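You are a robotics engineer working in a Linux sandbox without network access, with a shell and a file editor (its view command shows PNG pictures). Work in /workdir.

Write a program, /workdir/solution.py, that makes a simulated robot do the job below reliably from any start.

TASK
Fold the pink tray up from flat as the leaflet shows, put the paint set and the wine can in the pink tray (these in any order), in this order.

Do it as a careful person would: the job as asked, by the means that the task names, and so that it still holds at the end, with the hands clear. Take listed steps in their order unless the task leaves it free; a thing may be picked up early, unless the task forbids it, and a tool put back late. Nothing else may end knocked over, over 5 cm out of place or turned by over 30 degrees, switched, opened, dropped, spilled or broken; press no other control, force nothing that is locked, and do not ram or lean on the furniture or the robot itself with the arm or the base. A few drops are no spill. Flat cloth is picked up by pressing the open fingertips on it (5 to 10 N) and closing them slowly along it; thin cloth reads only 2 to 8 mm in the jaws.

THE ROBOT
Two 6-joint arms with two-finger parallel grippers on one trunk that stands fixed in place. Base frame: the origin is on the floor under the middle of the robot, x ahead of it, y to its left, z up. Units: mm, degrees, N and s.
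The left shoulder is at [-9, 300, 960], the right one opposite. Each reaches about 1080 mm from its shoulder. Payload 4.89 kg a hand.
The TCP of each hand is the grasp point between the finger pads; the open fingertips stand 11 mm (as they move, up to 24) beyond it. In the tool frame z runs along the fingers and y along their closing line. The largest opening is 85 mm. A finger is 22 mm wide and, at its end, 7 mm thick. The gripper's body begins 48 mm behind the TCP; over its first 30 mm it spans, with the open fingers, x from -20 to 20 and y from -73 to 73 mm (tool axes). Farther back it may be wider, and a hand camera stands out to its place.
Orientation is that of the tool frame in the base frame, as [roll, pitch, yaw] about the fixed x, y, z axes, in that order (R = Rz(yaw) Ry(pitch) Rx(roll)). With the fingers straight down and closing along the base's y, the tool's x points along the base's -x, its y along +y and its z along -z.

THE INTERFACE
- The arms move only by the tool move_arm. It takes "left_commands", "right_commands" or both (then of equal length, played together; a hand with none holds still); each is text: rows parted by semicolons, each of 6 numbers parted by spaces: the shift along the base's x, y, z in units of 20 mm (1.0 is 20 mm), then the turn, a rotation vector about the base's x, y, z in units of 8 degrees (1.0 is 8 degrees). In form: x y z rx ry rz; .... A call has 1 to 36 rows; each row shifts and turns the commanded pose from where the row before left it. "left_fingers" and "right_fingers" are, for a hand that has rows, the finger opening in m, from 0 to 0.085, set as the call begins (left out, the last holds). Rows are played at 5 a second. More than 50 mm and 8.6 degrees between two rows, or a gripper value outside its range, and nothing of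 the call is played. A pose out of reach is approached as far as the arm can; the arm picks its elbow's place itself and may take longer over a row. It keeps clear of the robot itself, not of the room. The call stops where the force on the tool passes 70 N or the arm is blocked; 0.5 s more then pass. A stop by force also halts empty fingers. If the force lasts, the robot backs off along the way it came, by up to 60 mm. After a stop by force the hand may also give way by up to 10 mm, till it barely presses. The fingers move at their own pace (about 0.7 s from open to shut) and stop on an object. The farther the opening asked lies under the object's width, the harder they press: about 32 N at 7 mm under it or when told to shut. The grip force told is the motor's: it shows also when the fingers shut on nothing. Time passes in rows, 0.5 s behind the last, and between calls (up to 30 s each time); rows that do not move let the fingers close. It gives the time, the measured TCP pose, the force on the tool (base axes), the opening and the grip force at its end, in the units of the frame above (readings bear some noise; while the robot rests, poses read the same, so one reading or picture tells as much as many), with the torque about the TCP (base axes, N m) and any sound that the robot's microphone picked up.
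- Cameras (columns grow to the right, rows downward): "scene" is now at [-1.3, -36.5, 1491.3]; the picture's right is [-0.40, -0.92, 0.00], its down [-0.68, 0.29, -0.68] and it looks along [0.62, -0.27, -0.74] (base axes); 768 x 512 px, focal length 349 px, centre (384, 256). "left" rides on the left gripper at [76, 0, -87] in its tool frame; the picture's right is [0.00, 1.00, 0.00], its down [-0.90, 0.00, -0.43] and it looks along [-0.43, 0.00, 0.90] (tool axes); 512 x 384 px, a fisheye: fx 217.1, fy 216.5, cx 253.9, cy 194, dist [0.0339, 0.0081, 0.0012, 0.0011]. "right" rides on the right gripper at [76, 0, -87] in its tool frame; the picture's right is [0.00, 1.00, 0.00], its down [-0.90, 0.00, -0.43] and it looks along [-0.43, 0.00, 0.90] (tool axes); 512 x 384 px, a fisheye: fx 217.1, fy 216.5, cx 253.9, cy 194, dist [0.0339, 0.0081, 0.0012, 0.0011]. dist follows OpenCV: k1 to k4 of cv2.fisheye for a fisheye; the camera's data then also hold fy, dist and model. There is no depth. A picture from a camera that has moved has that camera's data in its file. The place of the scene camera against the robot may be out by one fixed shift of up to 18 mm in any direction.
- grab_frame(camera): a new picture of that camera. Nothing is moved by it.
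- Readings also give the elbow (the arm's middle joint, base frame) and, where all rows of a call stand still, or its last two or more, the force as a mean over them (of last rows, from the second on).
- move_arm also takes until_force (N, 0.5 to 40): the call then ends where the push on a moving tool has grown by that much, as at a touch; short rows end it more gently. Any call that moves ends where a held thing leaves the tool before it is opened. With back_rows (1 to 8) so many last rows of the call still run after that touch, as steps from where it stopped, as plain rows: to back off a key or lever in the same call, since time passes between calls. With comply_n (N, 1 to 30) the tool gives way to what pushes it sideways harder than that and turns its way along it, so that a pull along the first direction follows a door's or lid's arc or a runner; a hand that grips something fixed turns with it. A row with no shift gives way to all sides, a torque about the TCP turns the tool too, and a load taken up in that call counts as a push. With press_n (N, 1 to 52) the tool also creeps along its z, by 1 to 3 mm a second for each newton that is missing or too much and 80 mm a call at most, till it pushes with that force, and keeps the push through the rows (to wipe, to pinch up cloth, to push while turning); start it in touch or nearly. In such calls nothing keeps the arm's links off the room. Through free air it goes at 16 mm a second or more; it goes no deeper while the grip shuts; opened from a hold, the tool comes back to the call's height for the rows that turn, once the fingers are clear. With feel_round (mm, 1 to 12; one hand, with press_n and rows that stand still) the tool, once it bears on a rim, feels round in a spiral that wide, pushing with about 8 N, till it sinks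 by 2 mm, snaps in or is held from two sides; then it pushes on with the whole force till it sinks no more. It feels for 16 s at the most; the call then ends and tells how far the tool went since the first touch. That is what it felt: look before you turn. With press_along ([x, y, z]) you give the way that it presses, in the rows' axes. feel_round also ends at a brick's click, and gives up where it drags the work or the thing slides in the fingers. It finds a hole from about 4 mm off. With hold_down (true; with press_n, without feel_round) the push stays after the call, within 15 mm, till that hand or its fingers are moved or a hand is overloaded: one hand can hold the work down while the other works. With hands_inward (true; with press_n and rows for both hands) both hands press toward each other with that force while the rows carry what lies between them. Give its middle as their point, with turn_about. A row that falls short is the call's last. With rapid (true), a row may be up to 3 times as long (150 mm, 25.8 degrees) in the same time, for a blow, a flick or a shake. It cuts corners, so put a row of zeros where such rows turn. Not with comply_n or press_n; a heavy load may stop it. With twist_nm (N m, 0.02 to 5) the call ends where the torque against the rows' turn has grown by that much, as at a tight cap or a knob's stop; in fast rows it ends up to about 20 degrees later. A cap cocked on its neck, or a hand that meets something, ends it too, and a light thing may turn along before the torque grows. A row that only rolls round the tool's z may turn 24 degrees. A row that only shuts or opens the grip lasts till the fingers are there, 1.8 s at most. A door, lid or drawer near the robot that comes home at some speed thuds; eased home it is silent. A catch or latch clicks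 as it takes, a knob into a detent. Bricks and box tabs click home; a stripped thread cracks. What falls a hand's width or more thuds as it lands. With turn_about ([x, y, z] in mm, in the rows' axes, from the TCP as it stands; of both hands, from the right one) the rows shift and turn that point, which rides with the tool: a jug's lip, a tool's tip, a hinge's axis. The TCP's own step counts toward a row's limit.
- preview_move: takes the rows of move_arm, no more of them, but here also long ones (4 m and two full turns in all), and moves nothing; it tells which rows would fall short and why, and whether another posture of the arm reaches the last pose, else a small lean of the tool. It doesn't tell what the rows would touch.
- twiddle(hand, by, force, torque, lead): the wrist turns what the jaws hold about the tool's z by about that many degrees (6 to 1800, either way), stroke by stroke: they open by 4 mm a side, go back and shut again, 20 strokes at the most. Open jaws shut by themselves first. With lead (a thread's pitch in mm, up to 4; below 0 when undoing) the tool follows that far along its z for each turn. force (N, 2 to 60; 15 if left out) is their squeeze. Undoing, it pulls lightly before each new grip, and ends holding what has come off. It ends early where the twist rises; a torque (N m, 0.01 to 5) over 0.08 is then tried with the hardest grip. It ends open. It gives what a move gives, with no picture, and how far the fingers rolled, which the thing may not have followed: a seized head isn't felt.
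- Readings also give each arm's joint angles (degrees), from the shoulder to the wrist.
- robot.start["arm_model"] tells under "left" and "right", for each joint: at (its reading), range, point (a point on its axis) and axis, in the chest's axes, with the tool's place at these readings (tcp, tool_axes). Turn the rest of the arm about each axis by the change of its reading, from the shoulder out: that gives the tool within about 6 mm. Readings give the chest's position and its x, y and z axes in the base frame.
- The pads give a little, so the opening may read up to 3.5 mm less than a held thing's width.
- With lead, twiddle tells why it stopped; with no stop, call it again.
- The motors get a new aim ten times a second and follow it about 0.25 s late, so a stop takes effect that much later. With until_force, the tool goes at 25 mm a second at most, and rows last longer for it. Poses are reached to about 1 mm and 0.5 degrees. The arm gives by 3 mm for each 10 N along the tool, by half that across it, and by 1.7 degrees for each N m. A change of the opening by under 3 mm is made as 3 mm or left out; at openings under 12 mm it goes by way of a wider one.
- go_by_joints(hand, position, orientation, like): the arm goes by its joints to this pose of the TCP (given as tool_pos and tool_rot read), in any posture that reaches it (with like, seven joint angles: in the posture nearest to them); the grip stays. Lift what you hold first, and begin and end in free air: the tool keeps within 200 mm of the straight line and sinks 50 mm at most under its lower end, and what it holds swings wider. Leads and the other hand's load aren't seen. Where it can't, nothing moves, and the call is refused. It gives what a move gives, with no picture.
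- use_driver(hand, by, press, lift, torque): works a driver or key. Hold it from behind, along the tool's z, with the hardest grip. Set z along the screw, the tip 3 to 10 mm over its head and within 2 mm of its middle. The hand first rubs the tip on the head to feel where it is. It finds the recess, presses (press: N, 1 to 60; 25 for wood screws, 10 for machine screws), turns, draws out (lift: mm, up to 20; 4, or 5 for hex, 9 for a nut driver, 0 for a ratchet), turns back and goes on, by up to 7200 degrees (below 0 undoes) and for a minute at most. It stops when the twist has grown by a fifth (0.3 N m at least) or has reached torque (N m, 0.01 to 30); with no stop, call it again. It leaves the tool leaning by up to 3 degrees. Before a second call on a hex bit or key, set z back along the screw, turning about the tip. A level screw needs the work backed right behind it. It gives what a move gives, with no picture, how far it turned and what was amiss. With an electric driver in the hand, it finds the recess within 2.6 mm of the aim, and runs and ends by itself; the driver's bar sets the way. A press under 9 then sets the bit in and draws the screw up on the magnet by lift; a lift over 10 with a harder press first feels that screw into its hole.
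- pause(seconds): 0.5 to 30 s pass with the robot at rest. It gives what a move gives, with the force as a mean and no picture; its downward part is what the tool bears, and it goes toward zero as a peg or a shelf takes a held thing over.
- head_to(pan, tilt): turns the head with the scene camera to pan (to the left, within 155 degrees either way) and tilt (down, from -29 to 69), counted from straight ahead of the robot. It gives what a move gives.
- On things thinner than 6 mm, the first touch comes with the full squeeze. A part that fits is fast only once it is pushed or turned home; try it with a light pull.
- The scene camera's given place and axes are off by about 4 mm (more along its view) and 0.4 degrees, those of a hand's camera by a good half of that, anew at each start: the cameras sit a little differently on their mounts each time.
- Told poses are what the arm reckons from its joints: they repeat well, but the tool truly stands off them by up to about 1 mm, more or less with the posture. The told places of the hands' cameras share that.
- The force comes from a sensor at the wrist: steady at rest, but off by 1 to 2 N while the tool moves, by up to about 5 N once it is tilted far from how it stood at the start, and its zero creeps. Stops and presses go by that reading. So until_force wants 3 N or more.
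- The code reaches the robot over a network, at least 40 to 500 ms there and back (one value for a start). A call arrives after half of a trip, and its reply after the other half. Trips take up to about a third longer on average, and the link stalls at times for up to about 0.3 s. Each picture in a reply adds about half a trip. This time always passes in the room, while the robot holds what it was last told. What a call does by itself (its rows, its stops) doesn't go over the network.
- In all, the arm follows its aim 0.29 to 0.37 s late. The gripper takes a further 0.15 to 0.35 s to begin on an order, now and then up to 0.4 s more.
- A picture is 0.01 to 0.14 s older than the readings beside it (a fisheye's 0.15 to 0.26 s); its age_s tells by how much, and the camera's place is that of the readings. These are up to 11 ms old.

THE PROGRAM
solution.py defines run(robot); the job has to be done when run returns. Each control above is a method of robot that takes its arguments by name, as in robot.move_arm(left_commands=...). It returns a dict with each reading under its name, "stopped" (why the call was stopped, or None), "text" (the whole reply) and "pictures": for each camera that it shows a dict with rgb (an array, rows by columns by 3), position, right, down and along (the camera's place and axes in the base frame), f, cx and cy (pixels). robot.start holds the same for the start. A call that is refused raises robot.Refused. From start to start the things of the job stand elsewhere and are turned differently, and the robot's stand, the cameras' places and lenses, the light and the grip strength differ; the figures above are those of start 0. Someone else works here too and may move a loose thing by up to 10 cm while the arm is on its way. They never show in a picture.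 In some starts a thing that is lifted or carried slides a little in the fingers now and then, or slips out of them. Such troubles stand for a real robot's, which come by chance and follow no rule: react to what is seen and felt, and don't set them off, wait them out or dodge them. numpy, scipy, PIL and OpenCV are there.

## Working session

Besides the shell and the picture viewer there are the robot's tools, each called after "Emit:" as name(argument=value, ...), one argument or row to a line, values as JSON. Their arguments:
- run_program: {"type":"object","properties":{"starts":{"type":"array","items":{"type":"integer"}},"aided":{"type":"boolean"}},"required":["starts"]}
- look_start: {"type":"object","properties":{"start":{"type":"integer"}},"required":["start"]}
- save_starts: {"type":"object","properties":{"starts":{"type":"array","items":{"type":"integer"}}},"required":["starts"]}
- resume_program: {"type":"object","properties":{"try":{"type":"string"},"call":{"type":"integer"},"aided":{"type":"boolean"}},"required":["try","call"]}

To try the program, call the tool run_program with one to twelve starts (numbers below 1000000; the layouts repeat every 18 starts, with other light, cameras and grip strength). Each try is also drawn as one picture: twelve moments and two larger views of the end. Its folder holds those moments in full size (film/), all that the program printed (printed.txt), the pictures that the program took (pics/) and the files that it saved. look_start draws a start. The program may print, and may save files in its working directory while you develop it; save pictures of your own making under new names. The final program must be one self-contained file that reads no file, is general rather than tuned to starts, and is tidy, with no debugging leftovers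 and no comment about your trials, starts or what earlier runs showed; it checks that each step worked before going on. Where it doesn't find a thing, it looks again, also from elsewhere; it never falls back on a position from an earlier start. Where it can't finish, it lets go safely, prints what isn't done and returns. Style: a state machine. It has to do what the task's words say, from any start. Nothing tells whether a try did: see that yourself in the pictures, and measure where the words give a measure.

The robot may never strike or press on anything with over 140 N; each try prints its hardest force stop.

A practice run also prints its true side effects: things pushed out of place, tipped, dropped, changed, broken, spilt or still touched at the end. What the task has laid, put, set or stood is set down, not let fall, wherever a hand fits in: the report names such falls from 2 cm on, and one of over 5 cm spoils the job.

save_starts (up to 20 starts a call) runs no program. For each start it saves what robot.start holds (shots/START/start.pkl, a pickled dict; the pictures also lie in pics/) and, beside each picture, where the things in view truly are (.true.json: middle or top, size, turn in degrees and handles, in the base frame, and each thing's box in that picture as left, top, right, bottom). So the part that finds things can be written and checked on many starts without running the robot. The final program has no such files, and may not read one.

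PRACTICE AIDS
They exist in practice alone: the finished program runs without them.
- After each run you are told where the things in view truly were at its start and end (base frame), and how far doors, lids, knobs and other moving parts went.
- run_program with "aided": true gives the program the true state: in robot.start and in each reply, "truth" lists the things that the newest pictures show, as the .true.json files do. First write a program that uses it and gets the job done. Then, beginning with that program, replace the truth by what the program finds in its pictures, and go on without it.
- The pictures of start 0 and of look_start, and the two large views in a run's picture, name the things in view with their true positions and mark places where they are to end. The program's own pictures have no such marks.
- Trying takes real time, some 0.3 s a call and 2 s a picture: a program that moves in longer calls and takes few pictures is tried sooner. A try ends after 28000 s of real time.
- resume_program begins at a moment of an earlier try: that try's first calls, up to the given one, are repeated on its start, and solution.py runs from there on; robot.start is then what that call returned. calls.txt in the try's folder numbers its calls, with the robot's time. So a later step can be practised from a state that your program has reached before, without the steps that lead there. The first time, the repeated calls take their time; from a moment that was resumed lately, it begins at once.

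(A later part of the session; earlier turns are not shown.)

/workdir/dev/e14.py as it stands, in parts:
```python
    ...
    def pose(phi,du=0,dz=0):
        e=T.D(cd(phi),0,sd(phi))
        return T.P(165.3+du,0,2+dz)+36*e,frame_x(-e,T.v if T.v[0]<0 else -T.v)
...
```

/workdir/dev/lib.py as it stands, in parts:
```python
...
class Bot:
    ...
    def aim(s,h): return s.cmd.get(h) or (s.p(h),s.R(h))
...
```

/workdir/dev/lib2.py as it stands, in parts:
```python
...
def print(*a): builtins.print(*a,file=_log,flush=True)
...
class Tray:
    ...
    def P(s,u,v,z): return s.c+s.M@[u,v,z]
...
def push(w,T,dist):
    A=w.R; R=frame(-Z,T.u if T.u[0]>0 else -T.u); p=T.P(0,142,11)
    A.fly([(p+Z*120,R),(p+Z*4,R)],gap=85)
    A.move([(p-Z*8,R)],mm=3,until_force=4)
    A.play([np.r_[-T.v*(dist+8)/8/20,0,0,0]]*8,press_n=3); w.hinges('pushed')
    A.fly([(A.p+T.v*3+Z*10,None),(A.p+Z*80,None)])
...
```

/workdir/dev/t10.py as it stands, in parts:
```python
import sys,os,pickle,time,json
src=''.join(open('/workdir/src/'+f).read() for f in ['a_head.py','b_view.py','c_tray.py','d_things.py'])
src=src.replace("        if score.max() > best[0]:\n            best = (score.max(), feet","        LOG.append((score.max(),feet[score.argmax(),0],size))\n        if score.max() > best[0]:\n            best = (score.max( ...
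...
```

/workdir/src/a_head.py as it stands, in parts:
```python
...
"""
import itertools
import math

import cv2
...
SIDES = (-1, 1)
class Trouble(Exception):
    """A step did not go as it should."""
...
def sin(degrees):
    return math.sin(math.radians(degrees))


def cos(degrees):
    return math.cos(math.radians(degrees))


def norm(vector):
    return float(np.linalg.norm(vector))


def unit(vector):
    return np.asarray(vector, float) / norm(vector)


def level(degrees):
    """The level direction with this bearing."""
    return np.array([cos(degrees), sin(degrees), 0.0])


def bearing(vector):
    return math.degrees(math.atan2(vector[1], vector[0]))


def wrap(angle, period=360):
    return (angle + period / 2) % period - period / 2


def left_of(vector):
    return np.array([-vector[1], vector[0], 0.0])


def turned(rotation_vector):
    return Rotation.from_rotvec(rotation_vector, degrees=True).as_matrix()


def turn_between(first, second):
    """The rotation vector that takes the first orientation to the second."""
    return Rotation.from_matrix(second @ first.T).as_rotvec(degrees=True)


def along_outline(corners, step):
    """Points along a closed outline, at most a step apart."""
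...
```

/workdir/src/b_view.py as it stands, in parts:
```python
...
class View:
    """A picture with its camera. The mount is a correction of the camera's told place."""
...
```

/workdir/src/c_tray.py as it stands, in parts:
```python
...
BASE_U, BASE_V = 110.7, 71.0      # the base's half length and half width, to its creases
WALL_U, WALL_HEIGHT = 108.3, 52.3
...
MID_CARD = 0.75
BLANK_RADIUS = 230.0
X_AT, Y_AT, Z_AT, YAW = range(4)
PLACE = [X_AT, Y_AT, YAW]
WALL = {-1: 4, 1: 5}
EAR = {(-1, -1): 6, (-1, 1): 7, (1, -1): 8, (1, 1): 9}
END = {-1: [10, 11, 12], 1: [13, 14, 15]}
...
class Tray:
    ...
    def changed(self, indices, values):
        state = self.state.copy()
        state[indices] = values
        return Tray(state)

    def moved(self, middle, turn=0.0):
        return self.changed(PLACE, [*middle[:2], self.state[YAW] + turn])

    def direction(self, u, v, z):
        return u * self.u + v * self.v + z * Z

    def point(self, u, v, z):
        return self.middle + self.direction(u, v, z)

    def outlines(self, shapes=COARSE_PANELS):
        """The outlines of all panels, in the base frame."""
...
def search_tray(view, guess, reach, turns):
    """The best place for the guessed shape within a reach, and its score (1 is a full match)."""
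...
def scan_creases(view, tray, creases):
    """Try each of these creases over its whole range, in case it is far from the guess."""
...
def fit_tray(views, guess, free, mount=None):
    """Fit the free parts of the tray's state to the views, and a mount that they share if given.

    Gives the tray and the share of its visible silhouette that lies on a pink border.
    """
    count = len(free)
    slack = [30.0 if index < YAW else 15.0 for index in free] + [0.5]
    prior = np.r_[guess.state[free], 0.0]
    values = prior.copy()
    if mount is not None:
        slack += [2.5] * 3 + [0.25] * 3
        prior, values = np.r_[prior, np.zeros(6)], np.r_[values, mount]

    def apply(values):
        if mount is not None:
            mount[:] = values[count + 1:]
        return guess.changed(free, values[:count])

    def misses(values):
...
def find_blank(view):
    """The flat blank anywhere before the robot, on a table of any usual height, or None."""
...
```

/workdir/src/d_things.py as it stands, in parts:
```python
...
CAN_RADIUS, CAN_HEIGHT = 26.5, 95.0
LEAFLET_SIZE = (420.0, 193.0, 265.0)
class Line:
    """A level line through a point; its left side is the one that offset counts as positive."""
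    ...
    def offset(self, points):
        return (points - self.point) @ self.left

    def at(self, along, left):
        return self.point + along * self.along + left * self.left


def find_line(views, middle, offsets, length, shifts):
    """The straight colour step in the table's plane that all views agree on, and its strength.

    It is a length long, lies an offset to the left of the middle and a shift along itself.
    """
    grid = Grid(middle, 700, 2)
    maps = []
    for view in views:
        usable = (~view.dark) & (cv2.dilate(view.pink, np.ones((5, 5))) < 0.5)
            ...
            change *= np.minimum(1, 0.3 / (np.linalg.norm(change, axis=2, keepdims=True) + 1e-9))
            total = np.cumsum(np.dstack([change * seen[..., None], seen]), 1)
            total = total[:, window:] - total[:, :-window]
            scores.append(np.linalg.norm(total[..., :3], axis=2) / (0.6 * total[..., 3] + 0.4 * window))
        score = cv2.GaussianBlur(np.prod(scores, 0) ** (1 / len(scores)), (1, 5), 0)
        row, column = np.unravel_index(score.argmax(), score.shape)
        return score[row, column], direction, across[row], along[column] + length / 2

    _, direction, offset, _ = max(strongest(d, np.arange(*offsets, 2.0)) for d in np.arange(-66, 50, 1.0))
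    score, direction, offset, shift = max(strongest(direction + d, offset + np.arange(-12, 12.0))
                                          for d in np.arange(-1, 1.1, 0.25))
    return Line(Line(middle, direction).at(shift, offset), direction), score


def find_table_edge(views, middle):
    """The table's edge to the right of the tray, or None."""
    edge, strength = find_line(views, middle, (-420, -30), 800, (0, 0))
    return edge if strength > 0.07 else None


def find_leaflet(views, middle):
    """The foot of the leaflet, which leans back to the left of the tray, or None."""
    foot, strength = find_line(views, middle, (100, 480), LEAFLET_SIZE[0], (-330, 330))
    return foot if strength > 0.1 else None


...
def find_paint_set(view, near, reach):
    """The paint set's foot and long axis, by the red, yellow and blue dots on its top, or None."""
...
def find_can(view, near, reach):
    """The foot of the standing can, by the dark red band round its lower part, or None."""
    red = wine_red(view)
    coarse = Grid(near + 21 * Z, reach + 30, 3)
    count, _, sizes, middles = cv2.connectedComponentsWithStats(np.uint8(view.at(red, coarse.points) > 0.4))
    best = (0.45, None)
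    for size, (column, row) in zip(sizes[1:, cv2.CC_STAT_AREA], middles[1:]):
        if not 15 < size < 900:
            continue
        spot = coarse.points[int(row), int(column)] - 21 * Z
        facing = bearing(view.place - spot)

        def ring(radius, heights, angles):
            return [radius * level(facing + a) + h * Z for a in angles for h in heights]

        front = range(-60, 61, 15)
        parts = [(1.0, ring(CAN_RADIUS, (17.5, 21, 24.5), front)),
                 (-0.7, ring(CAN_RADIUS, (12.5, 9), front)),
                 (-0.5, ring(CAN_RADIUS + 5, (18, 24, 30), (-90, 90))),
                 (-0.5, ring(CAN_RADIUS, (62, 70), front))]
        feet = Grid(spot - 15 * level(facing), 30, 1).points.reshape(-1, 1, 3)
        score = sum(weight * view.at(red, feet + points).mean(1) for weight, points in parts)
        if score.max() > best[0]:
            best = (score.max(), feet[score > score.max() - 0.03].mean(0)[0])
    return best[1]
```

```bash
cd /workdir/src; python - <<'EOF'
p='a_head.py'; s=open(p).read()
s=s.replace("import itertools\nimport math\n","import collections\nimport enum\nimport itertools\nimport math\nimport re\n")
open(p,'w').write(s)
p='c_tray.py'; s=open(p).read()
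s=s.replace("slack += [2.5] * 3 + [0.25] * 3","slack += [2.5] * 3 + [0.25] * 3 if views[0].fisheye else [10.0] * 3 + [0.4] * 3")
open(p,'w').write(s)
p='d_things.py'; s=open(p).read()
s=s.replace("def find_line(views, middle, offsets, length, shifts):","def find_line(views, middle, directions, offsets, length, shifts):")
s=s.replace("for d in np.arange(-66, 50, 1.0))","for d in directions)")
s=s.replace("find_line(views, middle, (-420, -30), 800, (0, 0))","find_line(views, middle, range(-65, 46), (-420, -30), 800, (0, 0))")
s=s.replace("def find_leaflet(views, middle):","def find_leaflet(views, middle, edge):")
s=s.replace("foot, strength = find_line(views, middle, (100, 480), LEAFLET_SIZE[0], (-330, 330))","directions = edge.direction + np.arange(-35, 36)\n    foot, strength = find_line(views, middle, directions, (100, 480), LEAFLET_SIZE[0], (-330, 330))")
s=s.replace("best = (0.45, None)","best = (0.33, None)")
open(p,'w').write(s)
EOF
cat > e_arm.py <<'EOF'
# ---------------------------------------------------------------------------------- the arms

UPPER_ARM, FOREARM, WRIST, HAND, ARM_OFFSET = 425.0, 392.0, 100.0, 242.0, 134.0
CAMERA_OUT = 76.0       # how far the hand camera stands out along the tool's x
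OPEN, SHUT = 85.0, 0.0


def tip_length(gap):
    """How far the fingertips stand beyond the TCP at this opening."""
    return float(np.interp(gap, [0, 20, 40, 60, 85], [24, 23.3, 21.3, 17.8, 11]))


def pointing(axis, camera_side):
    """The orientation with the fingers along an axis and the camera toward a side."""
    z = unit(axis)
    x = unit(camera_side - z * (camera_side @ z))
    return np.column_stack([x, np.cross(z, x), z])


def tilted(direction, tilt):
    """Straight down, swung toward a level direction."""
    return sin(tilt) * direction - cos(tilt) * Z


def join_rotation(heading, lean):
    return turned(lean) @ pointing(-Z, -level(heading))


def split_rotation(rotation, near):
    """An orientation as the heading of an upright tool, taken near a given one, and a lean."""
    axis = np.cross(-Z, rotation[:, 2])
    lean = axis / (norm(axis) + 1e-12) * math.degrees(math.atan2(norm(axis), -rotation[2, 2]))
    return near + wrap(bearing(turned(-lean) @ -rotation[:, 0]) - near), lean


def fingertips_on(point, normal, rotation):
    """The pose at which the shut fingertips rest against the card's face at this point."""
    across, closing, along = rotation.T @ normal
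    bulk = 11 * abs(across) + 5.8 * abs(closing) + 1.2 * (along + math.hypot(closing, along))
    return point + (MID_CARD + bulk) * normal - tip_length(SHUT) * rotation[:, 2], rotation


class Link:
    """The robot, with its latest readings and a count of the clicks it has heard."""

    def __init__(self, robot):
        self.robot = robot
        self.readings = dict(robot.start)
        self.clicks = 0

    def call(self, control, **arguments):
        try:
            reply = getattr(self.robot, control)(**arguments)
        except self.robot.Refused as refusal:
            raise Trouble(f"{control} was refused: {refusal}") from refusal
        self.readings.update(reply)
        self.clicks += str(reply.get("heard", "")).count("click")
        return reply

    def view(self, camera, mount):
        return View(self.call("grab_frame", camera=camera)["pictures"][camera], mount)

    def wait(self, seconds):
        self.call("pause", seconds=seconds)


class Arm:
    """One arm. A way is a list of poses, each a position and an orientation (None keeps it)."""

    def __init__(self, link, name):
        self.link, self.name = link, name
        self.side = 1 if name == "left" else -1
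        start = link.robot.start
        self.base = np.add(start["chest position"], start["arm_model"][name]["point"][0])
        self.aim = (self.position, self.rotation)
        self.mount = np.zeros(6)
        self.carrying = False

    def reading(self, key):
        return self.link.readings[f"{self.name}_{key}"]

    @property
    def position(self):
        return np.array(self.reading("tool_pos"), float)

    @property
    def rotation(self):
        return Rotation.from_euler("xyz", self.reading("tool_rot"), degrees=True).as_matrix()

    @property
    def gap(self):
        return self.reading("finger_gap")

    def view(self):
        return self.link.view(self.name, self.mount)

    def azimuth(self, position, axis=-Z):
        """The bearing of the arm's plane for a tool at this place."""
        wrist = position - HAND * axis - self.base
        return bearing(wrist) + self.side * math.degrees(math.asin(min(1, ARM_OFFSET / norm(wrist[:2]))))

    def posture(self, position, axis):
        """How far the arm must stretch for a pose, and its limbs as (end, end, radius)."""
        ahead = level(self.azimuth(position, axis))
        inward = -self.side * left_of(ahead)
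        hand = position - HAND * axis
        wrist = hand + WRIST * unit(np.cross(left_of(ahead), axis)) - ARM_OFFSET * inward
        span = wrist - self.base
        stretch = norm(span)
        bend = min(1, (UPPER_ARM ** 2 + stretch ** 2 - FOREARM ** 2) / (2 * UPPER_ARM * stretch))
        rise = math.degrees(math.atan2(span[2], span @ ahead) + math.acos(bend))
        elbow = self.base + UPPER_ARM * (cos(rise) * ahead + sin(rise) * Z)
        return stretch, [(elbow + 7 * inward, wrist + 7 * inward, 38),
                         (elbow + 27 * inward, elbow + 147 * inward, 55),
                         (wrist - 13 * inward, wrist + 127 * inward, 40),
                         (hand, position - 60 * axis, 42)]

    def stretch(self, position, axis=-Z):
        return self.posture(position, axis)[0]

    def room(self, position, axis, points):
        """The least gap between the arm's limbs and these points."""
        gaps = [math.inf]
        for first, last, radius in self.posture(position, axis)[1] if len(points) else []:
            share = np.clip((points - first) @ (last - first) / norm(last - first) ** 2, 0, 1)
            gaps.append(np.linalg.norm(points - first - np.outer(share, last - first), axis=1).min() - radius)
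        return min(gaps)

    def within_reach(self, position, axis=-Z):
        """This position, drawn in toward the arm's base as far as it takes to reach it with ease."""
        inward = level(bearing(self.base - position))
        for _ in range(60):
            if self.stretch(position, axis) < 795:
                break
            position = position + 10 * inward
        return position

    def twist(self, position, rotation):
        """How far the wrist is rolled from the middle of its range at this pose."""
        azimuth = self.azimuth(position, rotation[:, 2])
        return split_rotation(rotation, azimuth)[0] - azimuth

    def easiest(self, position, axis, camera_line):
        """Of the two orientations with the camera on this line, the one with less wrist roll."""
        return min((pointing(axis, side * camera_line) for side in SIDES),
                   key=lambda rotation: abs(self.twist(position, rotation)))

    def play(self, poses, gap=None, **options):
        """Go through the poses, one a row. Gives why the arm stopped early, or None."""
        restarts = 0
        while poses:
            part = poses[:36]
            rows = [np.r_[(to[0] - start[0]) / 20, turn_between(start[1], to[1]) / 8]
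                    for start, to in zip([self.aim] + part, part)]
            orders = {f"{self.name}_commands": "; ".join(" ".join(f"{v:.4f}" for v in row) for row in rows)}
            if gap is not None:
                orders[f"{self.name}_fingers"] = gap / 1000
            stop = self.link.call("move_arm", **orders, **options)["stopped"]
            self.aim = part[-1]
            if stop or "press_n" in options:
                self.aim = (self.position, self.aim[1])
                self.settle(1.7)
            if not stop:
                poses = poses[36:]
            elif "held thing" in stop and not self.carrying and restarts < 3:
                row = re.search(r"row (\d+)", stop)
                row = int(row.group(1)) if row else 1
                poses = self.steps([poses[row - 1]], 30, 7) + poses[row:]
                restarts += 1
            else:
                return stop
        return None

    def settle(self, degrees=0.7):
        """Take the measured pose for the commanded one where they clearly differ."""
        position, rotation = self.aim
        self.aim = (self.position if norm(self.position - position) > 1 else position,
                    self.rotation if norm(turn_between(rotation, self.rotation)) > degrees else rotation)

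    def steps(self, way, millimetres, degrees):
        poses, (position, rotation) = [], self.aim
        for target, orientation in way:
            turn = np.zeros(3) if orientation is None else turn_between(rotation, orientation)
            count = max(1, math.ceil(max(norm(target - position) / millimetres, norm(turn) / degrees) - 1e-6))
            poses += [(position + (target - position) * share, turned(turn * share) @ rotation)
                      for share in np.arange(1, count + 1) / count]
            position, rotation = poses[-1]
        return poses

    def move(self, way, speed=100, gap=None, **options):
        """Follow a way exactly, at a speed in mm/s."""
        stop = self.play(self.steps(way, speed / 5, 8.4), gap, **options)
        if stop:
            raise Trouble(f"the {self.name} hand {stop}")

    def probe(self, target, force, speed=25):
        """Go gently toward a position. Tells whether the hand met something on the way."""
        stop = self.play(self.steps([(target, None)], speed / 5, 8.4), until_force=force)
        if stop and "as much as was asked" not in stop:
            raise Trouble(f"the {self.name} hand {stop}")
        return bool(stop)

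    def grip(self, gap):
        self.play([self.aim], gap)

    def fly(self, way, gap=None):
        """Go quickly through free air, rolling the wrist the way round that its range allows."""
        joints = self.reading("joint angles")
        position, rotation = self.aim
        heading, lean = split_rotation(rotation, self.side * (joints[6] - joints[0]))
        poses = []
        for target, orientation in way:
            to_heading, to_lean = heading, lean
            if orientation is not None:
                to_heading, to_lean = split_rotation(orientation, self.azimuth(target, orientation[:, 2]))
            angle = math.hypot(to_heading - heading, norm(to_lean - lean))
            count = max(1, math.ceil(max(norm(target - position) / 70, angle / 14)))
            poses += [(position + (target - position) * share,
                       join_rotation(heading + (to_heading - heading) * share, lean + (to_lean - lean) * share))
                      for share in [*np.arange(1, count + 1) / count, 1]]
            position, heading, lean = target, to_heading, to_lean
        stop = self.play(poses, gap, rapid=True)
        short = norm(self.position - position) > 12 or norm(turn_between(self.rotation, poses[-1][1])) > 4
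        self.settle()
        if stop or short:
            raise Trouble(f"the {self.name} hand {stop or 'did not get to its place'}")

    def rise_to(self, height):
        """The way straight up to at least this height."""
        position, rotation = self.aim
        return [(self.within_reach(position + max(0, height - position[2]) * Z, rotation[:, 2]), None)]


EOF
cat > f_job.py <<'EOF'
# ---------------------------------------------------------------------------------- the job

class State(enum.Enum):
    SURVEY = "find the blank and the table's edge"
    SLIDE = "slide the blank to the table's edge"
    WALLS = "fold up the long walls"
    EARS = "fold in the ears"
    END_WALLS = "fold over the end walls and click their tabs home"
    SET_BACK = "set the tray back on the table"
    PAINT_SET = "put the paint set in the tray"
    WINE_CAN = "put the wine can in the tray"
    CHECK = "check the loaded tray"
    DONE = "nothing"


MOST_VISITS = 12            # to any one state
WALL_UP, EAR_IN = 82.0, 55.0    # least angles at which these creases count as folded
INSET = 62.0                # of the tray's middle from the table's edge, for folding
SLIDING_RADIUS = 140.0      # the mean arm of the friction under the flat blank
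SPRUNG_END = (50.0, 58.0, 33.0)     # the creases of an end wall that has not latched


class Job:
    """The state machine. Each state looks, does one thing and names the state to follow."""

    def __init__(self, robot):
        self.link = Link(robot)
        self.left, self.right = Arm(self.link, "left"), Arm(self.link, "right")
        self.scene_mount = np.zeros(6)
        self.survey_views = []
        self.tray = self.edge = self.leaflet = self.paint_set = self.can = None
        self.in_doubt = []                      # creases worked on since the last look
        self.folds = collections.Counter()      # how often each crease has been worked on
        self.latched = set()

    def run(self):
        handlers = {State.SURVEY: self.survey, State.SLIDE: self.slide, State.WALLS: self.walls,
                    State.EARS: self.ears, State.END_WALLS: self.end_walls,
                    State.SET_BACK: self.set_back, State.PAINT_SET: self.load_paint_set,
                    State.WINE_CAN: self.load_can, State.CHECK: self.check}
        state, visits = State.SURVEY, collections.Counter()
        while state is not State.DONE and visits[state] < MOST_VISITS:
            visits[state] += 1
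            try:
                state = handlers[state]()
            except Trouble as trouble:
                print(f"While trying to {state.value}: {trouble}.")
                self.clear_hands()
        self.clear_hands()
        states = list(State)
        undone = [step.value for step in states[states.index(state):-1]]
        print("Not done: " + "; ".join(undone) + "." if undone else "The tray is folded and loaded.")

    # ------------------------------------------------------------------ keeping the hands clear

    @property
    def table(self):
        return self.tray.middle[2]

    @property
    def outward(self):
        return -self.edge.left

    def park_left(self):
        arm = self.left
        place = arm.base + [420, -90, 130]
        if norm(arm.position - place) > 15:
            arm.fly(arm.rise_to(place[2] - 40) + [(place, pointing(-Z, Y))])

    def stand_by(self):
        """The right hand waits beside the table, where it still sees the tray."""
        place = self.tray.middle + 200 * self.outward + 170 * Z
        self.right.fly(self.right.rise_to(self.table + 130) + [(place, pointing(-Z, -self.edge.along))], OPEN)

    def clear_hands(self):
        """Set down what is carried, let go and withdraw both hands."""
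        for arm in (self.right, self.left):
            steps = [self.park_left if arm is self.left else self.stand_by]
            if self.edge is None:
                steps = []
            elif arm.position[2] < self.table + 110 or arm.carrying:
                steps.insert(0, lambda arm=arm: self.let_go(arm))
            for step in steps:
                try:
                    step()
                except Trouble as trouble:
                    print(f"While withdrawing: {trouble}.")

    def let_go(self, arm):
        if arm.carrying and arm.gap > 20:
            arm.probe(np.r_[arm.position[:2], self.table + 24], 4)
        arm.carrying = False
        if arm.gap > 1:
            arm.grip(min(OPEN, arm.gap + 24))
        arm.move([(arm.position - 70 * arm.rotation[:, 2], None)])

    # ------------------------------------------------------------------ looking

    def scene_view(self):
        return self.link.view("scene", self.scene_mount)

    def view_from_above(self, arm, point, height, camera_side):
        """A picture with the hand's camera over a point and the TCP at a height above it."""
        place = arm.within_reach(point + height * Z - (CAMERA_OUT - 20) * camera_side)
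        arm.fly(arm.rise_to(self.table + 125) + [(place, pointing(-Z, camera_side))], OPEN)
        return arm.view()

    def loose_creases(self):
        """The creases whose angles the silhouette has to tell."""
        walls = [side for side in SIDES if self.folds[WALL[side]]]
        ends = [end for end in SIDES if end not in self.latched]
        return ([WALL[side] for side in walls] + [EAR[end, side] for end in ends for side in walls]
                + [crease for end in ends if self.folds[END[end][0]] for crease in END[end]])

    def read_tray(self, view):
        """The tray as this view shows it, or None if the model does not fit."""
        loose = self.loose_creases()
        tray, match = fit_tray([view], scan_creases(view, self.tray, self.in_doubt), PLACE + loose)
        if match < 0.75:
            score, tray = search_tray(view, self.tray, 180, range(-45, 46, 5))
            tray, match = fit_tray([view], tray, PLACE)
            tray, match = fit_tray([view], scan_creases(view, tray, loose), PLACE + loose)
        return tray if match > 0.65 else None

    def look(self):
        """Measure the tray from above; where that fails, from higher up and with the head."""
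        self.park_left()
        for height in (170, 170, 250, 170):
            before = self.tray
            side = self.right.easiest(before.middle, -Z, before.v)[:, 0]
            tray = self.read_tray(self.view_from_above(self.right, before.middle, height, side))
            if tray is not None:
                self.tray, self.in_doubt = tray, []
                if height == 170 and norm(tray.middle - before.middle) < 40:
                    return tray
            elif height > 170:
                self.stand_by()
                self.tray = self.read_tray(self.scene_view()) or before
        raise Trouble("the tray is not to be seen")

    def spot_things(self, views, reach):
        """Note where the paint set and the can now are, as far as these views show them."""
        for view in views:
            near = self.paint_set[0] if self.paint_set else self.tray.middle
            found = find_paint_set(view, near, reach if self.paint_set else 650)
            if found:
                self.paint_set = found
                break
        for view in views:
            near = self.can if self.can is not None else self.tray.middle
            found = find_can(view, near, reach if self.can is not None else 550)
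            if found is not None and self.edge.offset(found) > 0:
                self.can = found
                break

    def survey(self):
        """Find the blank, true up the cameras on it, and find what lies round it."""
        self.park_left()
        scene = self.scene_view()
        self.tray = find_blank(scene)
        for pan in (-20, 10, -45):
            if self.tray is None:
                self.right.fly([(self.right.base + [380, -150, 130], pointing(-Z, -X))])
                self.link.call("head_to", pan=pan, tilt=50)
                self.tray = find_blank(self.scene_view())
        if self.tray is None:
            raise Trouble("the blank is not to be seen")

        views = []
        for camera_side in (Y, -X, -Y):
            views.append(self.view_from_above(self.right, self.tray.middle, 220, camera_side))
            _, guess = search_tray(views[-1], self.tray, 150, range(-30, 31, 5))
            self.tray, _ = fit_tray(views[-1:], guess, PLACE + [Z_AT])
        self.tray, match = fit_tray(views, self.tray, PLACE + [Z_AT], self.right.mount)
        if match < 0.75:
            self.right.mount[:] = 0
            raise Trouble("the pictures of the blank do not agree")
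        self.survey_views = views

        self.right.fly([(self.tray.middle + [-120, -330, 240], pointing(-Z, -X))])
        scene = self.scene_view()
        fit_tray([scene], self.tray, [], self.scene_mount)
        self.edge = find_table_edge([scene, views[0]], self.tray.middle)
        if self.edge is None:
            raise Trouble("the table's edge is not to be seen")
        self.leaflet = find_leaflet([scene, views[2]], self.tray.middle, self.edge)
        self.spot_things([scene] + views, 150)
        return State.SLIDE

    # ------------------------------------------------------------------ moving the tray

    def obstacles(self):
        """Points on the table that the tray should keep away from."""
        points = [np.zeros((1, 3))]
        if self.leaflet:
            points.append(self.leaflet.at(np.linspace(-220, 220, 45)[:, None], -5))
        if self.can is not None:
            points.append([self.can + (CAN_RADIUS + 12) * level(a) for a in range(0, 360, 15)])
        if self.paint_set:
            line = Line(*self.paint_set)
            points.append(along_outline([line.at(a * 51, b * 18) for a, b in
                                         ((1, 1), (1, -1), (-1, -1), (-1, 1))], 10))
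        return np.vstack(points)[:, :2]

    def clearance(self, trays):
        """The least gap between the obstacles and the tray at these places; below 0 if they meet."""
        rim = (np.vstack(trays[0].outlines()) - trays[0].middle) @ np.c_[trays[0].u, trays[0].v]
        hull = cv2.convexHull(np.float32(rim))[:, 0]
        sides = np.roll(hull, -1, 0) - hull
        normals = np.c_[sides[:, 1], -sides[:, 0]] / np.linalg.norm(sides, axis=1, keepdims=True)
        limits = (normals * hull).sum(1)
        obstacles = self.obstacles()
        return min((((obstacles - tray.middle[:2]) @ np.c_[tray.u, tray.v][:2]) @ normals.T - limits).max(1).min()
                   for tray in trays)

    def awkwardness(self, middle):
        """A cost for folding at this place: the left hand should not have to lean far."""
        return (abs(self.edge.offset(middle) - INSET) * 0.6
                + max(0, self.left.stretch(middle + 50 * self.edge.left + 40 * Z) - 790) * 0.15)

    def station(self):
        """The place at the edge with room for the tray to turn round."""
        here = (self.tray.middle - self.edge.point) @ self.edge.along
        obstacles = self.obstacles()

        def cost(middle):
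            room = np.linalg.norm(obstacles - middle[:2], axis=1).min() - BLANK_RADIUS
            return self.awkwardness(middle) - min(room, 20) + 0.03 * norm(middle - self.tray.middle)

        best = min((self.edge.at(here + shift, inset) for shift in range(-160, 161, 5)
                    for inset in (46, 50, 54, 58, 62, 66)), key=cost)
        return np.r_[best[:2], self.table]

    def overhangs(self, direction, slant):
        """Whether the flap in this direction points over the table's edge, within a slant."""
        return direction @ self.outward > cos(slant) and 30 < self.edge.offset(self.tray.middle) < 76

    def plan_push(self):
        """The blank's places along the best push to the edge, and where on its rim to push."""
        tray = self.tray
        behind = tray.v * np.sign(tray.v @ self.edge.left)
        here = (tray.middle - self.edge.point) @ self.edge.along
        station = self.station()
        plans = []
        for inset, shift, slant in itertools.product((54, 62), range(-120, 121, 10), (-16, -8, 0, 8, 16)):
            goal = np.r_[self.edge.at(here + shift, inset)[:2], self.table]
            turn = wrap(self.edge.direction + slant - tray.state[YAW], 180)
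            start = turned(-turn / 2 * Z) @ (goal - tray.middle) / np.sinc(turn / 360)
            forward, sideways = max(5.0, start @ -behind), start @ left_of(-behind)
            contact = (SLIDING_RADIUS ** 2 * math.radians(turn) + (BASE_V + WALL_HEIGHT) * sideways) / -forward
            places = [tray.moved(tray.middle + turned(share * turn / 2 * Z) @ start * share
                                 * np.sinc(share * turn / 360), share * turn) for share in np.linspace(0, 1, 7)]
            cost = (self.awkwardness(goal) + 0.4 * abs(slant) + 0.04 * norm(goal - station)
                    + 60 * (sideways / forward) ** 2 + 300 * max(0, abs(sideways / forward) - 0.3)
                    + 0.05 * abs(contact) + max(0, abs(contact) - 85)
                    - min(self.clearance(places[1:]), 20))
            spot = (BASE_V + WALL_HEIGHT + 11) * behind + np.clip(contact, -95, 95) * left_of(-behind)
            plans.append((cost, places, spot, behind))
        return min(plans, key=lambda plan: plan[0])[1:]

    def slide(self):
        """Push the blank by its far long edge, with both open fingertips, till a wall overhangs."""
        tray = self.look()
        if any(self.overhangs(side * tray.v, 25) for side in SIDES):
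            return State.WALLS
        arm = self.right
        places, spot, behind = self.plan_push()
        rotation = pointing(-Z, -behind)
        start = tray.middle + spot + 7 * behind + tip_length(OPEN) * Z
        arm.fly([(start + 100 * Z, rotation), (start + 14 * Z, rotation)], OPEN)
        if not arm.probe(start - 12 * Z, 4, speed=15):
            raise Trouble("the fingers found no table")
        height = arm.position[2] - tip_length(OPEN)
        if self.survey_views and abs(height - self.table) < 6:
            self.true_up(height)
        way = []
        for place in places:
            turn = turned((place.state[YAW] - tray.state[YAW]) * Z)
            way.append((np.r_[(place.middle + turn @ spot)[:2], arm.aim[0][2]], turn @ rotation))
        self.tray = self.tray.moved(places[-1].middle, places[-1].state[YAW] - tray.state[YAW])
        arm.move(way, speed=60, press_n=3)
        arm.move([(arm.position - 3 * arm.rotation[:, 0] + 12 * Z, None)])
        return State.SLIDE

    def true_up(self, height):
        """Take the table's height as felt, and fit the right camera's mount to it anew."""
        self.tray = self.tray.changed(Z_AT, height)
        mount = self.right.mount.copy()
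        if fit_tray(self.survey_views, self.tray, PLACE, self.right.mount)[1] < 0.75:
            self.right.mount[:] = mount
        self.survey_views = []
        for known in (self.edge, self.leaflet):
            if known:
                known.point[2] = height

    def carry_tray(self, goal, turns):
        """Take a standing long wall and slide the tray to a goal, by the best of these turns.

        A turn that is too long for the wrist is made in part.
        """
        arm, tray = self.right, self.tray
        plans = []
        for side, facing, whole, part in itertools.product(SIDES, SIDES, turns, (1, 0.5)):
            if tray.state[WALL[side]] < 60:
                continue
            turn, grip = whole * part, tray.direction(0, side * (BASE_V + 1), 48)
            places = [tray] + [tray.moved(goal, turn * share)
                               for share in np.linspace(0, 1, int(abs(turn) / 8) + 2)]
            way = []
            for place in places:
                spin = turned((place.state[YAW] - tray.state[YAW]) * Z)
                way.append((place.middle + spin @ grip, spin @ pointing(-Z, facing * tray.u)))
            roll = np.abs(np.unwrap([arm.twist(*pose) for pose in way], period=360)).max()
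            stretch = max(arm.stretch(position + 70 * Z) for position, _ in way[::4])
            cost = (0.02 * roll + 20 * max(0, roll - 166) + 5 * max(0, stretch - 800) + 100 * (1 - part)
                    + 0.05 * abs(whole) - min(self.clearance(places), 20))
            plans.append((cost, way, places[-1]))
        if not plans:
            raise Trouble("no wall stands to take the tray by")
        _, way, end = min(plans, key=lambda plan: plan[0])

        position, rotation = way[0]
        arm.fly([(position + 90 * Z, rotation), (position + 34 * Z, rotation)], 40)
        if arm.probe(position, 5):
            raise Trouble("the fingers met the tray")
        arm.grip(SHUT)
        if not 0.6 < arm.gap < 6:
            raise Trouble("the fingers do not hold the wall")
        self.tray = end
        arm.move(way[1:])
        arm.grip(40)

    def present(self, direction):
        """Turn the tray at the station so that this direction of it points over the edge."""
        self.spot_things([self.right.view(), self.scene_view()], 150)
        turn = wrap(bearing(self.outward) - bearing(direction))
        self.carry_tray(self.station(), [turn, turn - math.copysign(360, turn)] if abs(turn) > 150 else [turn])

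    def set_back(self):
        """Slide the finished tray in until all of it stands on the table."""
        tray = self.look()
        inset = self.edge.offset(tray.middle)
        needed = BASE_U * abs(tray.u @ self.outward) + BASE_V * abs(tray.v @ self.outward) + 25
        if inset > needed - 15:
            return State.PAINT_SET
        self.carry_tray(tray.middle + (needed - inset) * self.edge.left, [0])
        return State.SET_BACK

    # ------------------------------------------------------------------ folding

    def hold_down(self, point):
        """Press the base on the table with the left hand, and make sure it lay as last seen."""
        arm = self.left
        self.stand_by()
        away = level(bearing(point - arm.base))
        tilt = next((t for t in range(0, 36, 3) if arm.stretch(point + 90 * Z, tilted(away, t)) < 802), 36)
        rotation = pointing(tilted(away, tilt), self.edge.left)
        position, _ = fingertips_on(point + MID_CARD * Z, Z, rotation)
        above = arm.within_reach(position + 50 * self.edge.left + 280 * Z, rotation[:, 2])
        arm.fly([(above, rotation), (position + 60 * Z, rotation)], SHUT)
        if not arm.probe(position - 8 * Z, 4) or arm.position[2] > position[2] + 6:
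            raise Trouble("the left hand did not find the tray's base")
        arm.move([arm.aim] * 4, press_n=25, hold_down=True, press_along=[0, 0, -1])
        seen, match = fit_tray([self.right.view()], self.tray, PLACE)
        if match < 0.5 or norm(seen.middle - self.tray.middle) > 6 or norm(seen.u - self.tray.u) > sin(3):
            raise Trouble("the tray has moved")

    def release(self):
        self.right.fly(self.right.rise_to(self.table + 130))
        self.park_left()

    def worked_on(self, creases, angles):
        """Note what these creases should now read; the next look has the last word."""
        self.tray = self.tray.changed(creases, angles)
        self.folds.update(creases)
        self.in_doubt += creases

    def raise_flap(self, out, hinge, top, dwell):
        """Get the shut fingertips under an overhanging flap and swing it up round its crease."""
        arm, middle = self.right, self.tray.middle
        rotation = arm.easiest(middle + hinge * out, tilted(-out, 45), left_of(out))

        def tips(beyond, z):
            return middle + (hinge + beyond) * out + z * Z - tip_length(SHUT) * rotation[:, 2], rotation

        def arc(first, last):
            return [fingertips_on(middle + (hinge + 38 * cos(a)) * out + (MID_CARD + 38 * sin(a)) * Z,
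                                  sin(a) * out - cos(a) * Z, rotation)
                    for a in np.linspace(first, last, int(abs(last - first) / 11) + 2)]

        arm.fly([tips(118, 80), tips(103, -30)], SHUT)
        arm.move([tips(46, -32)] + arc(0, top), speed=70)
        self.link.wait(dwell)
        arm.move(arc(top, 0.53 * top) + [tips(60, 60), tips(80, 100)], speed=120)

    def walls(self):
        """Fold each long wall well past upright, since the card springs back."""
        tray = self.look()
        todo = [side for side in SIDES if tray.state[WALL[side]] < WALL_UP - 2 * self.folds[WALL[side]] + 2]
        if not todo:
            return State.EARS
        side = max(todo, key=lambda side: side * tray.v @ self.outward)
        if not self.overhangs(side * tray.v, 25):
            if max(tray.state[WALL[side]] for side in SIDES) < 60:
                return State.SLIDE
            self.present(side * tray.v)
            return State.WALLS
        self.hold_down(tray.point(0, -side * 18, 0))
        top = min(158 + 5 * self.folds[WALL[side]], 168)
        self.worked_on([WALL[side]] + [EAR[end, side] for end in SIDES], [86, -12, -12])
        self.raise_flap(side * tray.v, BASE_V, top, 3.5)
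        self.release()
        return State.WALLS

    def fold_ear(self, end, side):
        """Sweep the upright shut fingers round the ear's crease, from outside to well inside."""
        arm, tray = self.right, self.tray
        rotation = pointing(-Z, end * tray.u)
        hinge = tray.point(end * WALL_U, side * (BASE_V + 1.5), 10)

        def arc(first, last):
            return [fingertips_on(hinge + 38 * tray.direction(end * cos(a), -side * sin(a), 0),
                                  tray.direction(end * sin(a), side * cos(a), 0), rotation)
                    for a in np.linspace(first, last, int(abs(last - first) / 14) + 2)]

        sweep = arc(min(tray.state[EAR[end, side]], 0) - 28, 139)
        arm.fly([(sweep[0][0] + 80 * Z, rotation), (sweep[0][0] + 48 * Z, rotation)], SHUT)
        if arm.probe(sweep[0][0], 5):
            raise Trouble("the fingers came down on an ear")
        self.worked_on([EAR[end, side]], [85])
        arm.move(sweep[1:], speed=70)
        self.link.wait(3.5)
        back = arc(139, 62)
        arm.move(back + [(back[-1][0] + 70 * Z, None)], speed=120)

    def ears(self):
        tray = self.look()
        todo = [ear for ear, crease in EAR.items() if tray.state[crease] < EAR_IN]
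        if not todo:
            return State.END_WALLS
        end = max((end for end, _ in todo), key=lambda end: end * tray.u @ self.outward)
        if not self.overhangs(end * tray.u, 15):
            self.present(end * tray.u)
            return State.EARS
        self.hold_down(tray.point(-end * 52, 0, 0))
        for side in SIDES:
            if (end, side) in todo:
                self.fold_ear(end, side)
        self.release()
        return State.EARS

    def fork(self, out, reach, z, slope, gap):
        """The pose with the inner finger's tip at a reach and a height, the fingers at a slope."""
        up = cos(slope) * out + sin(slope) * Z
        across = sin(slope) * out - cos(slope) * Z
        tip = self.tray.middle + reach * out + z * Z
        return (tip + gap / 2 * across + tip_length(gap) * up,
                self.right.easiest(self.tray.middle + BASE_U * out, -Z, left_of(out))[:, [0]].T[0], -up)

    def crease_end(self, out):
        """Take the end flap between the fingers like a fork and bend it at the end wall's top."""
        arm = self.right

        def fork(reach, z, slope):
            return self.fork(out, reach, z, slope, 20)

        arm.fly([fork(205, 90, 45), fork(205, -8, 45)], OPEN)
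        arm.move([fork(152, -8, 45), fork(152, 6, 45)], speed=90)
        arm.grip(20)
        arm.move([fork(152, 6, slope) for slope in np.linspace(52.5, 105, 8)])
        self.link.wait(2)
        arm.move([fork(152, 8, slope) for slope in np.linspace(98, 70, 5)], gap=45)
        arm.fly([fork(175, 70, 70)])

    def roll_end(self, out):
        """Roll the flap over the ears with one finger, and pinch the doubled wall together."""
        arm = self.right

        def fork(reach, z, gap=40):
            return self.fork(out, reach, z, 90, gap)

        arm.fly([fork(168, 75)], 40)
        arm.move([fork(*spot) for spot in ((142, 76), (115, 77), (97, 69), (86, 57))], speed=40)
        arm.move([fork(*spot) for spot in ((78, 47), (81, 36), (86, 25))], speed=25)
        self.link.wait(1.5)
        arm.move([fork(92, 14)], speed=25)
        for reach, z, gap in ((95, 15, 26), (99, 15, 18), (102, 16, 12.5)):
            arm.move([fork(reach, z, gap)], speed=10, gap=gap)
        arm.grip(SHUT)
        arm.grip(25)
        arm.move([(arm.aim[0] + 55 * Z, None)])

    def press_tabs(self, out):
        """Press on the top of the doubled wall until both of its tabs have clicked."""
        arm = self.right
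        self.right.grip(SHUT)
        for across, force in ((0, 6), (-38, 10), (38, 10)):
            top, rotation = self.fork(out, 108, 54, 90, SHUT)
            top = top + across * left_of(out)
            arm.move([(top + 10 * Z, rotation)])
            met = arm.probe(top - 6 * Z, force, speed=10)
            arm.move([(top + 12 * Z, rotation)])
            if self.link.clicks >= 2 or not met:
                break

    def end_walls(self):
        tray = self.look()
        todo = [end for end in SIDES if end not in self.latched]
        if not todo:
            return State.SET_BACK
        if any(tray.state[EAR[end, side]] < EAR_IN for end in todo for side in SIDES):
            return State.EARS
        end = max(todo, key=lambda end: end * tray.u @ self.outward)
        out = end * tray.u
        if not self.overhangs(out, 15):
            self.present(out)
            return State.END_WALLS
        self.hold_down(tray.middle - 52 * out)
        self.link.clicks = 0
        fresh = not self.folds[END[end][0]]
        self.worked_on(END[end], SPRUNG_END)
        if fresh:
            self.crease_end(out)
            self.raise_flap(out, BASE_U, 89, 2)
        self.roll_end(out)
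        self.press_tabs(out)
        if self.link.clicks >= 2:
            self.latched.add(end)
            self.tray = self.tray.changed(END[end] + [EAR[end, side] for side in SIDES], 90)
            self.in_doubt = []
        self.release()
        return State.END_WALLS

    # ------------------------------------------------------------------ loading

EOF
python - <<'EOF'
p='/workdir/src/f_job.py'; s=open(p).read()
s=s.replace('''        return (tip + gap / 2 * across + tip_length(gap) * up,
                self.right.easiest(self.tray.middle + BASE_U * out, -Z, left_of(out))[:, [0]].T[0], -up)''','''        camera_side = self.right.easiest(self.tray.middle, -Z, left_of(out))[:, 0]
        return tip + gap / 2 * across + tip_length(gap) * up, pointing(-up, camera_side)''')
open(p,'w').write(s)
EOF
python - <<'EOF'
import numpy as np,math
e=lambda a:np.array([math.cos(math.radians(a)),math.sin(math.radians(a))])
for al,be in [(52,52),(68,62),(78,74),(86,88)]:
    phi=al+be; P=np.array([110.7,0.75])+52.2*e(al)+35*e(phi)+0.75*e(phi-90); print(P[0]+7,P[1])
EOF
```

```text
142.097984460718 76.02595317963052
115.33143116962097 76.44264342481544
98.00192818271401 68.90302015045503
86.61141793900451 57.227231059456905
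```

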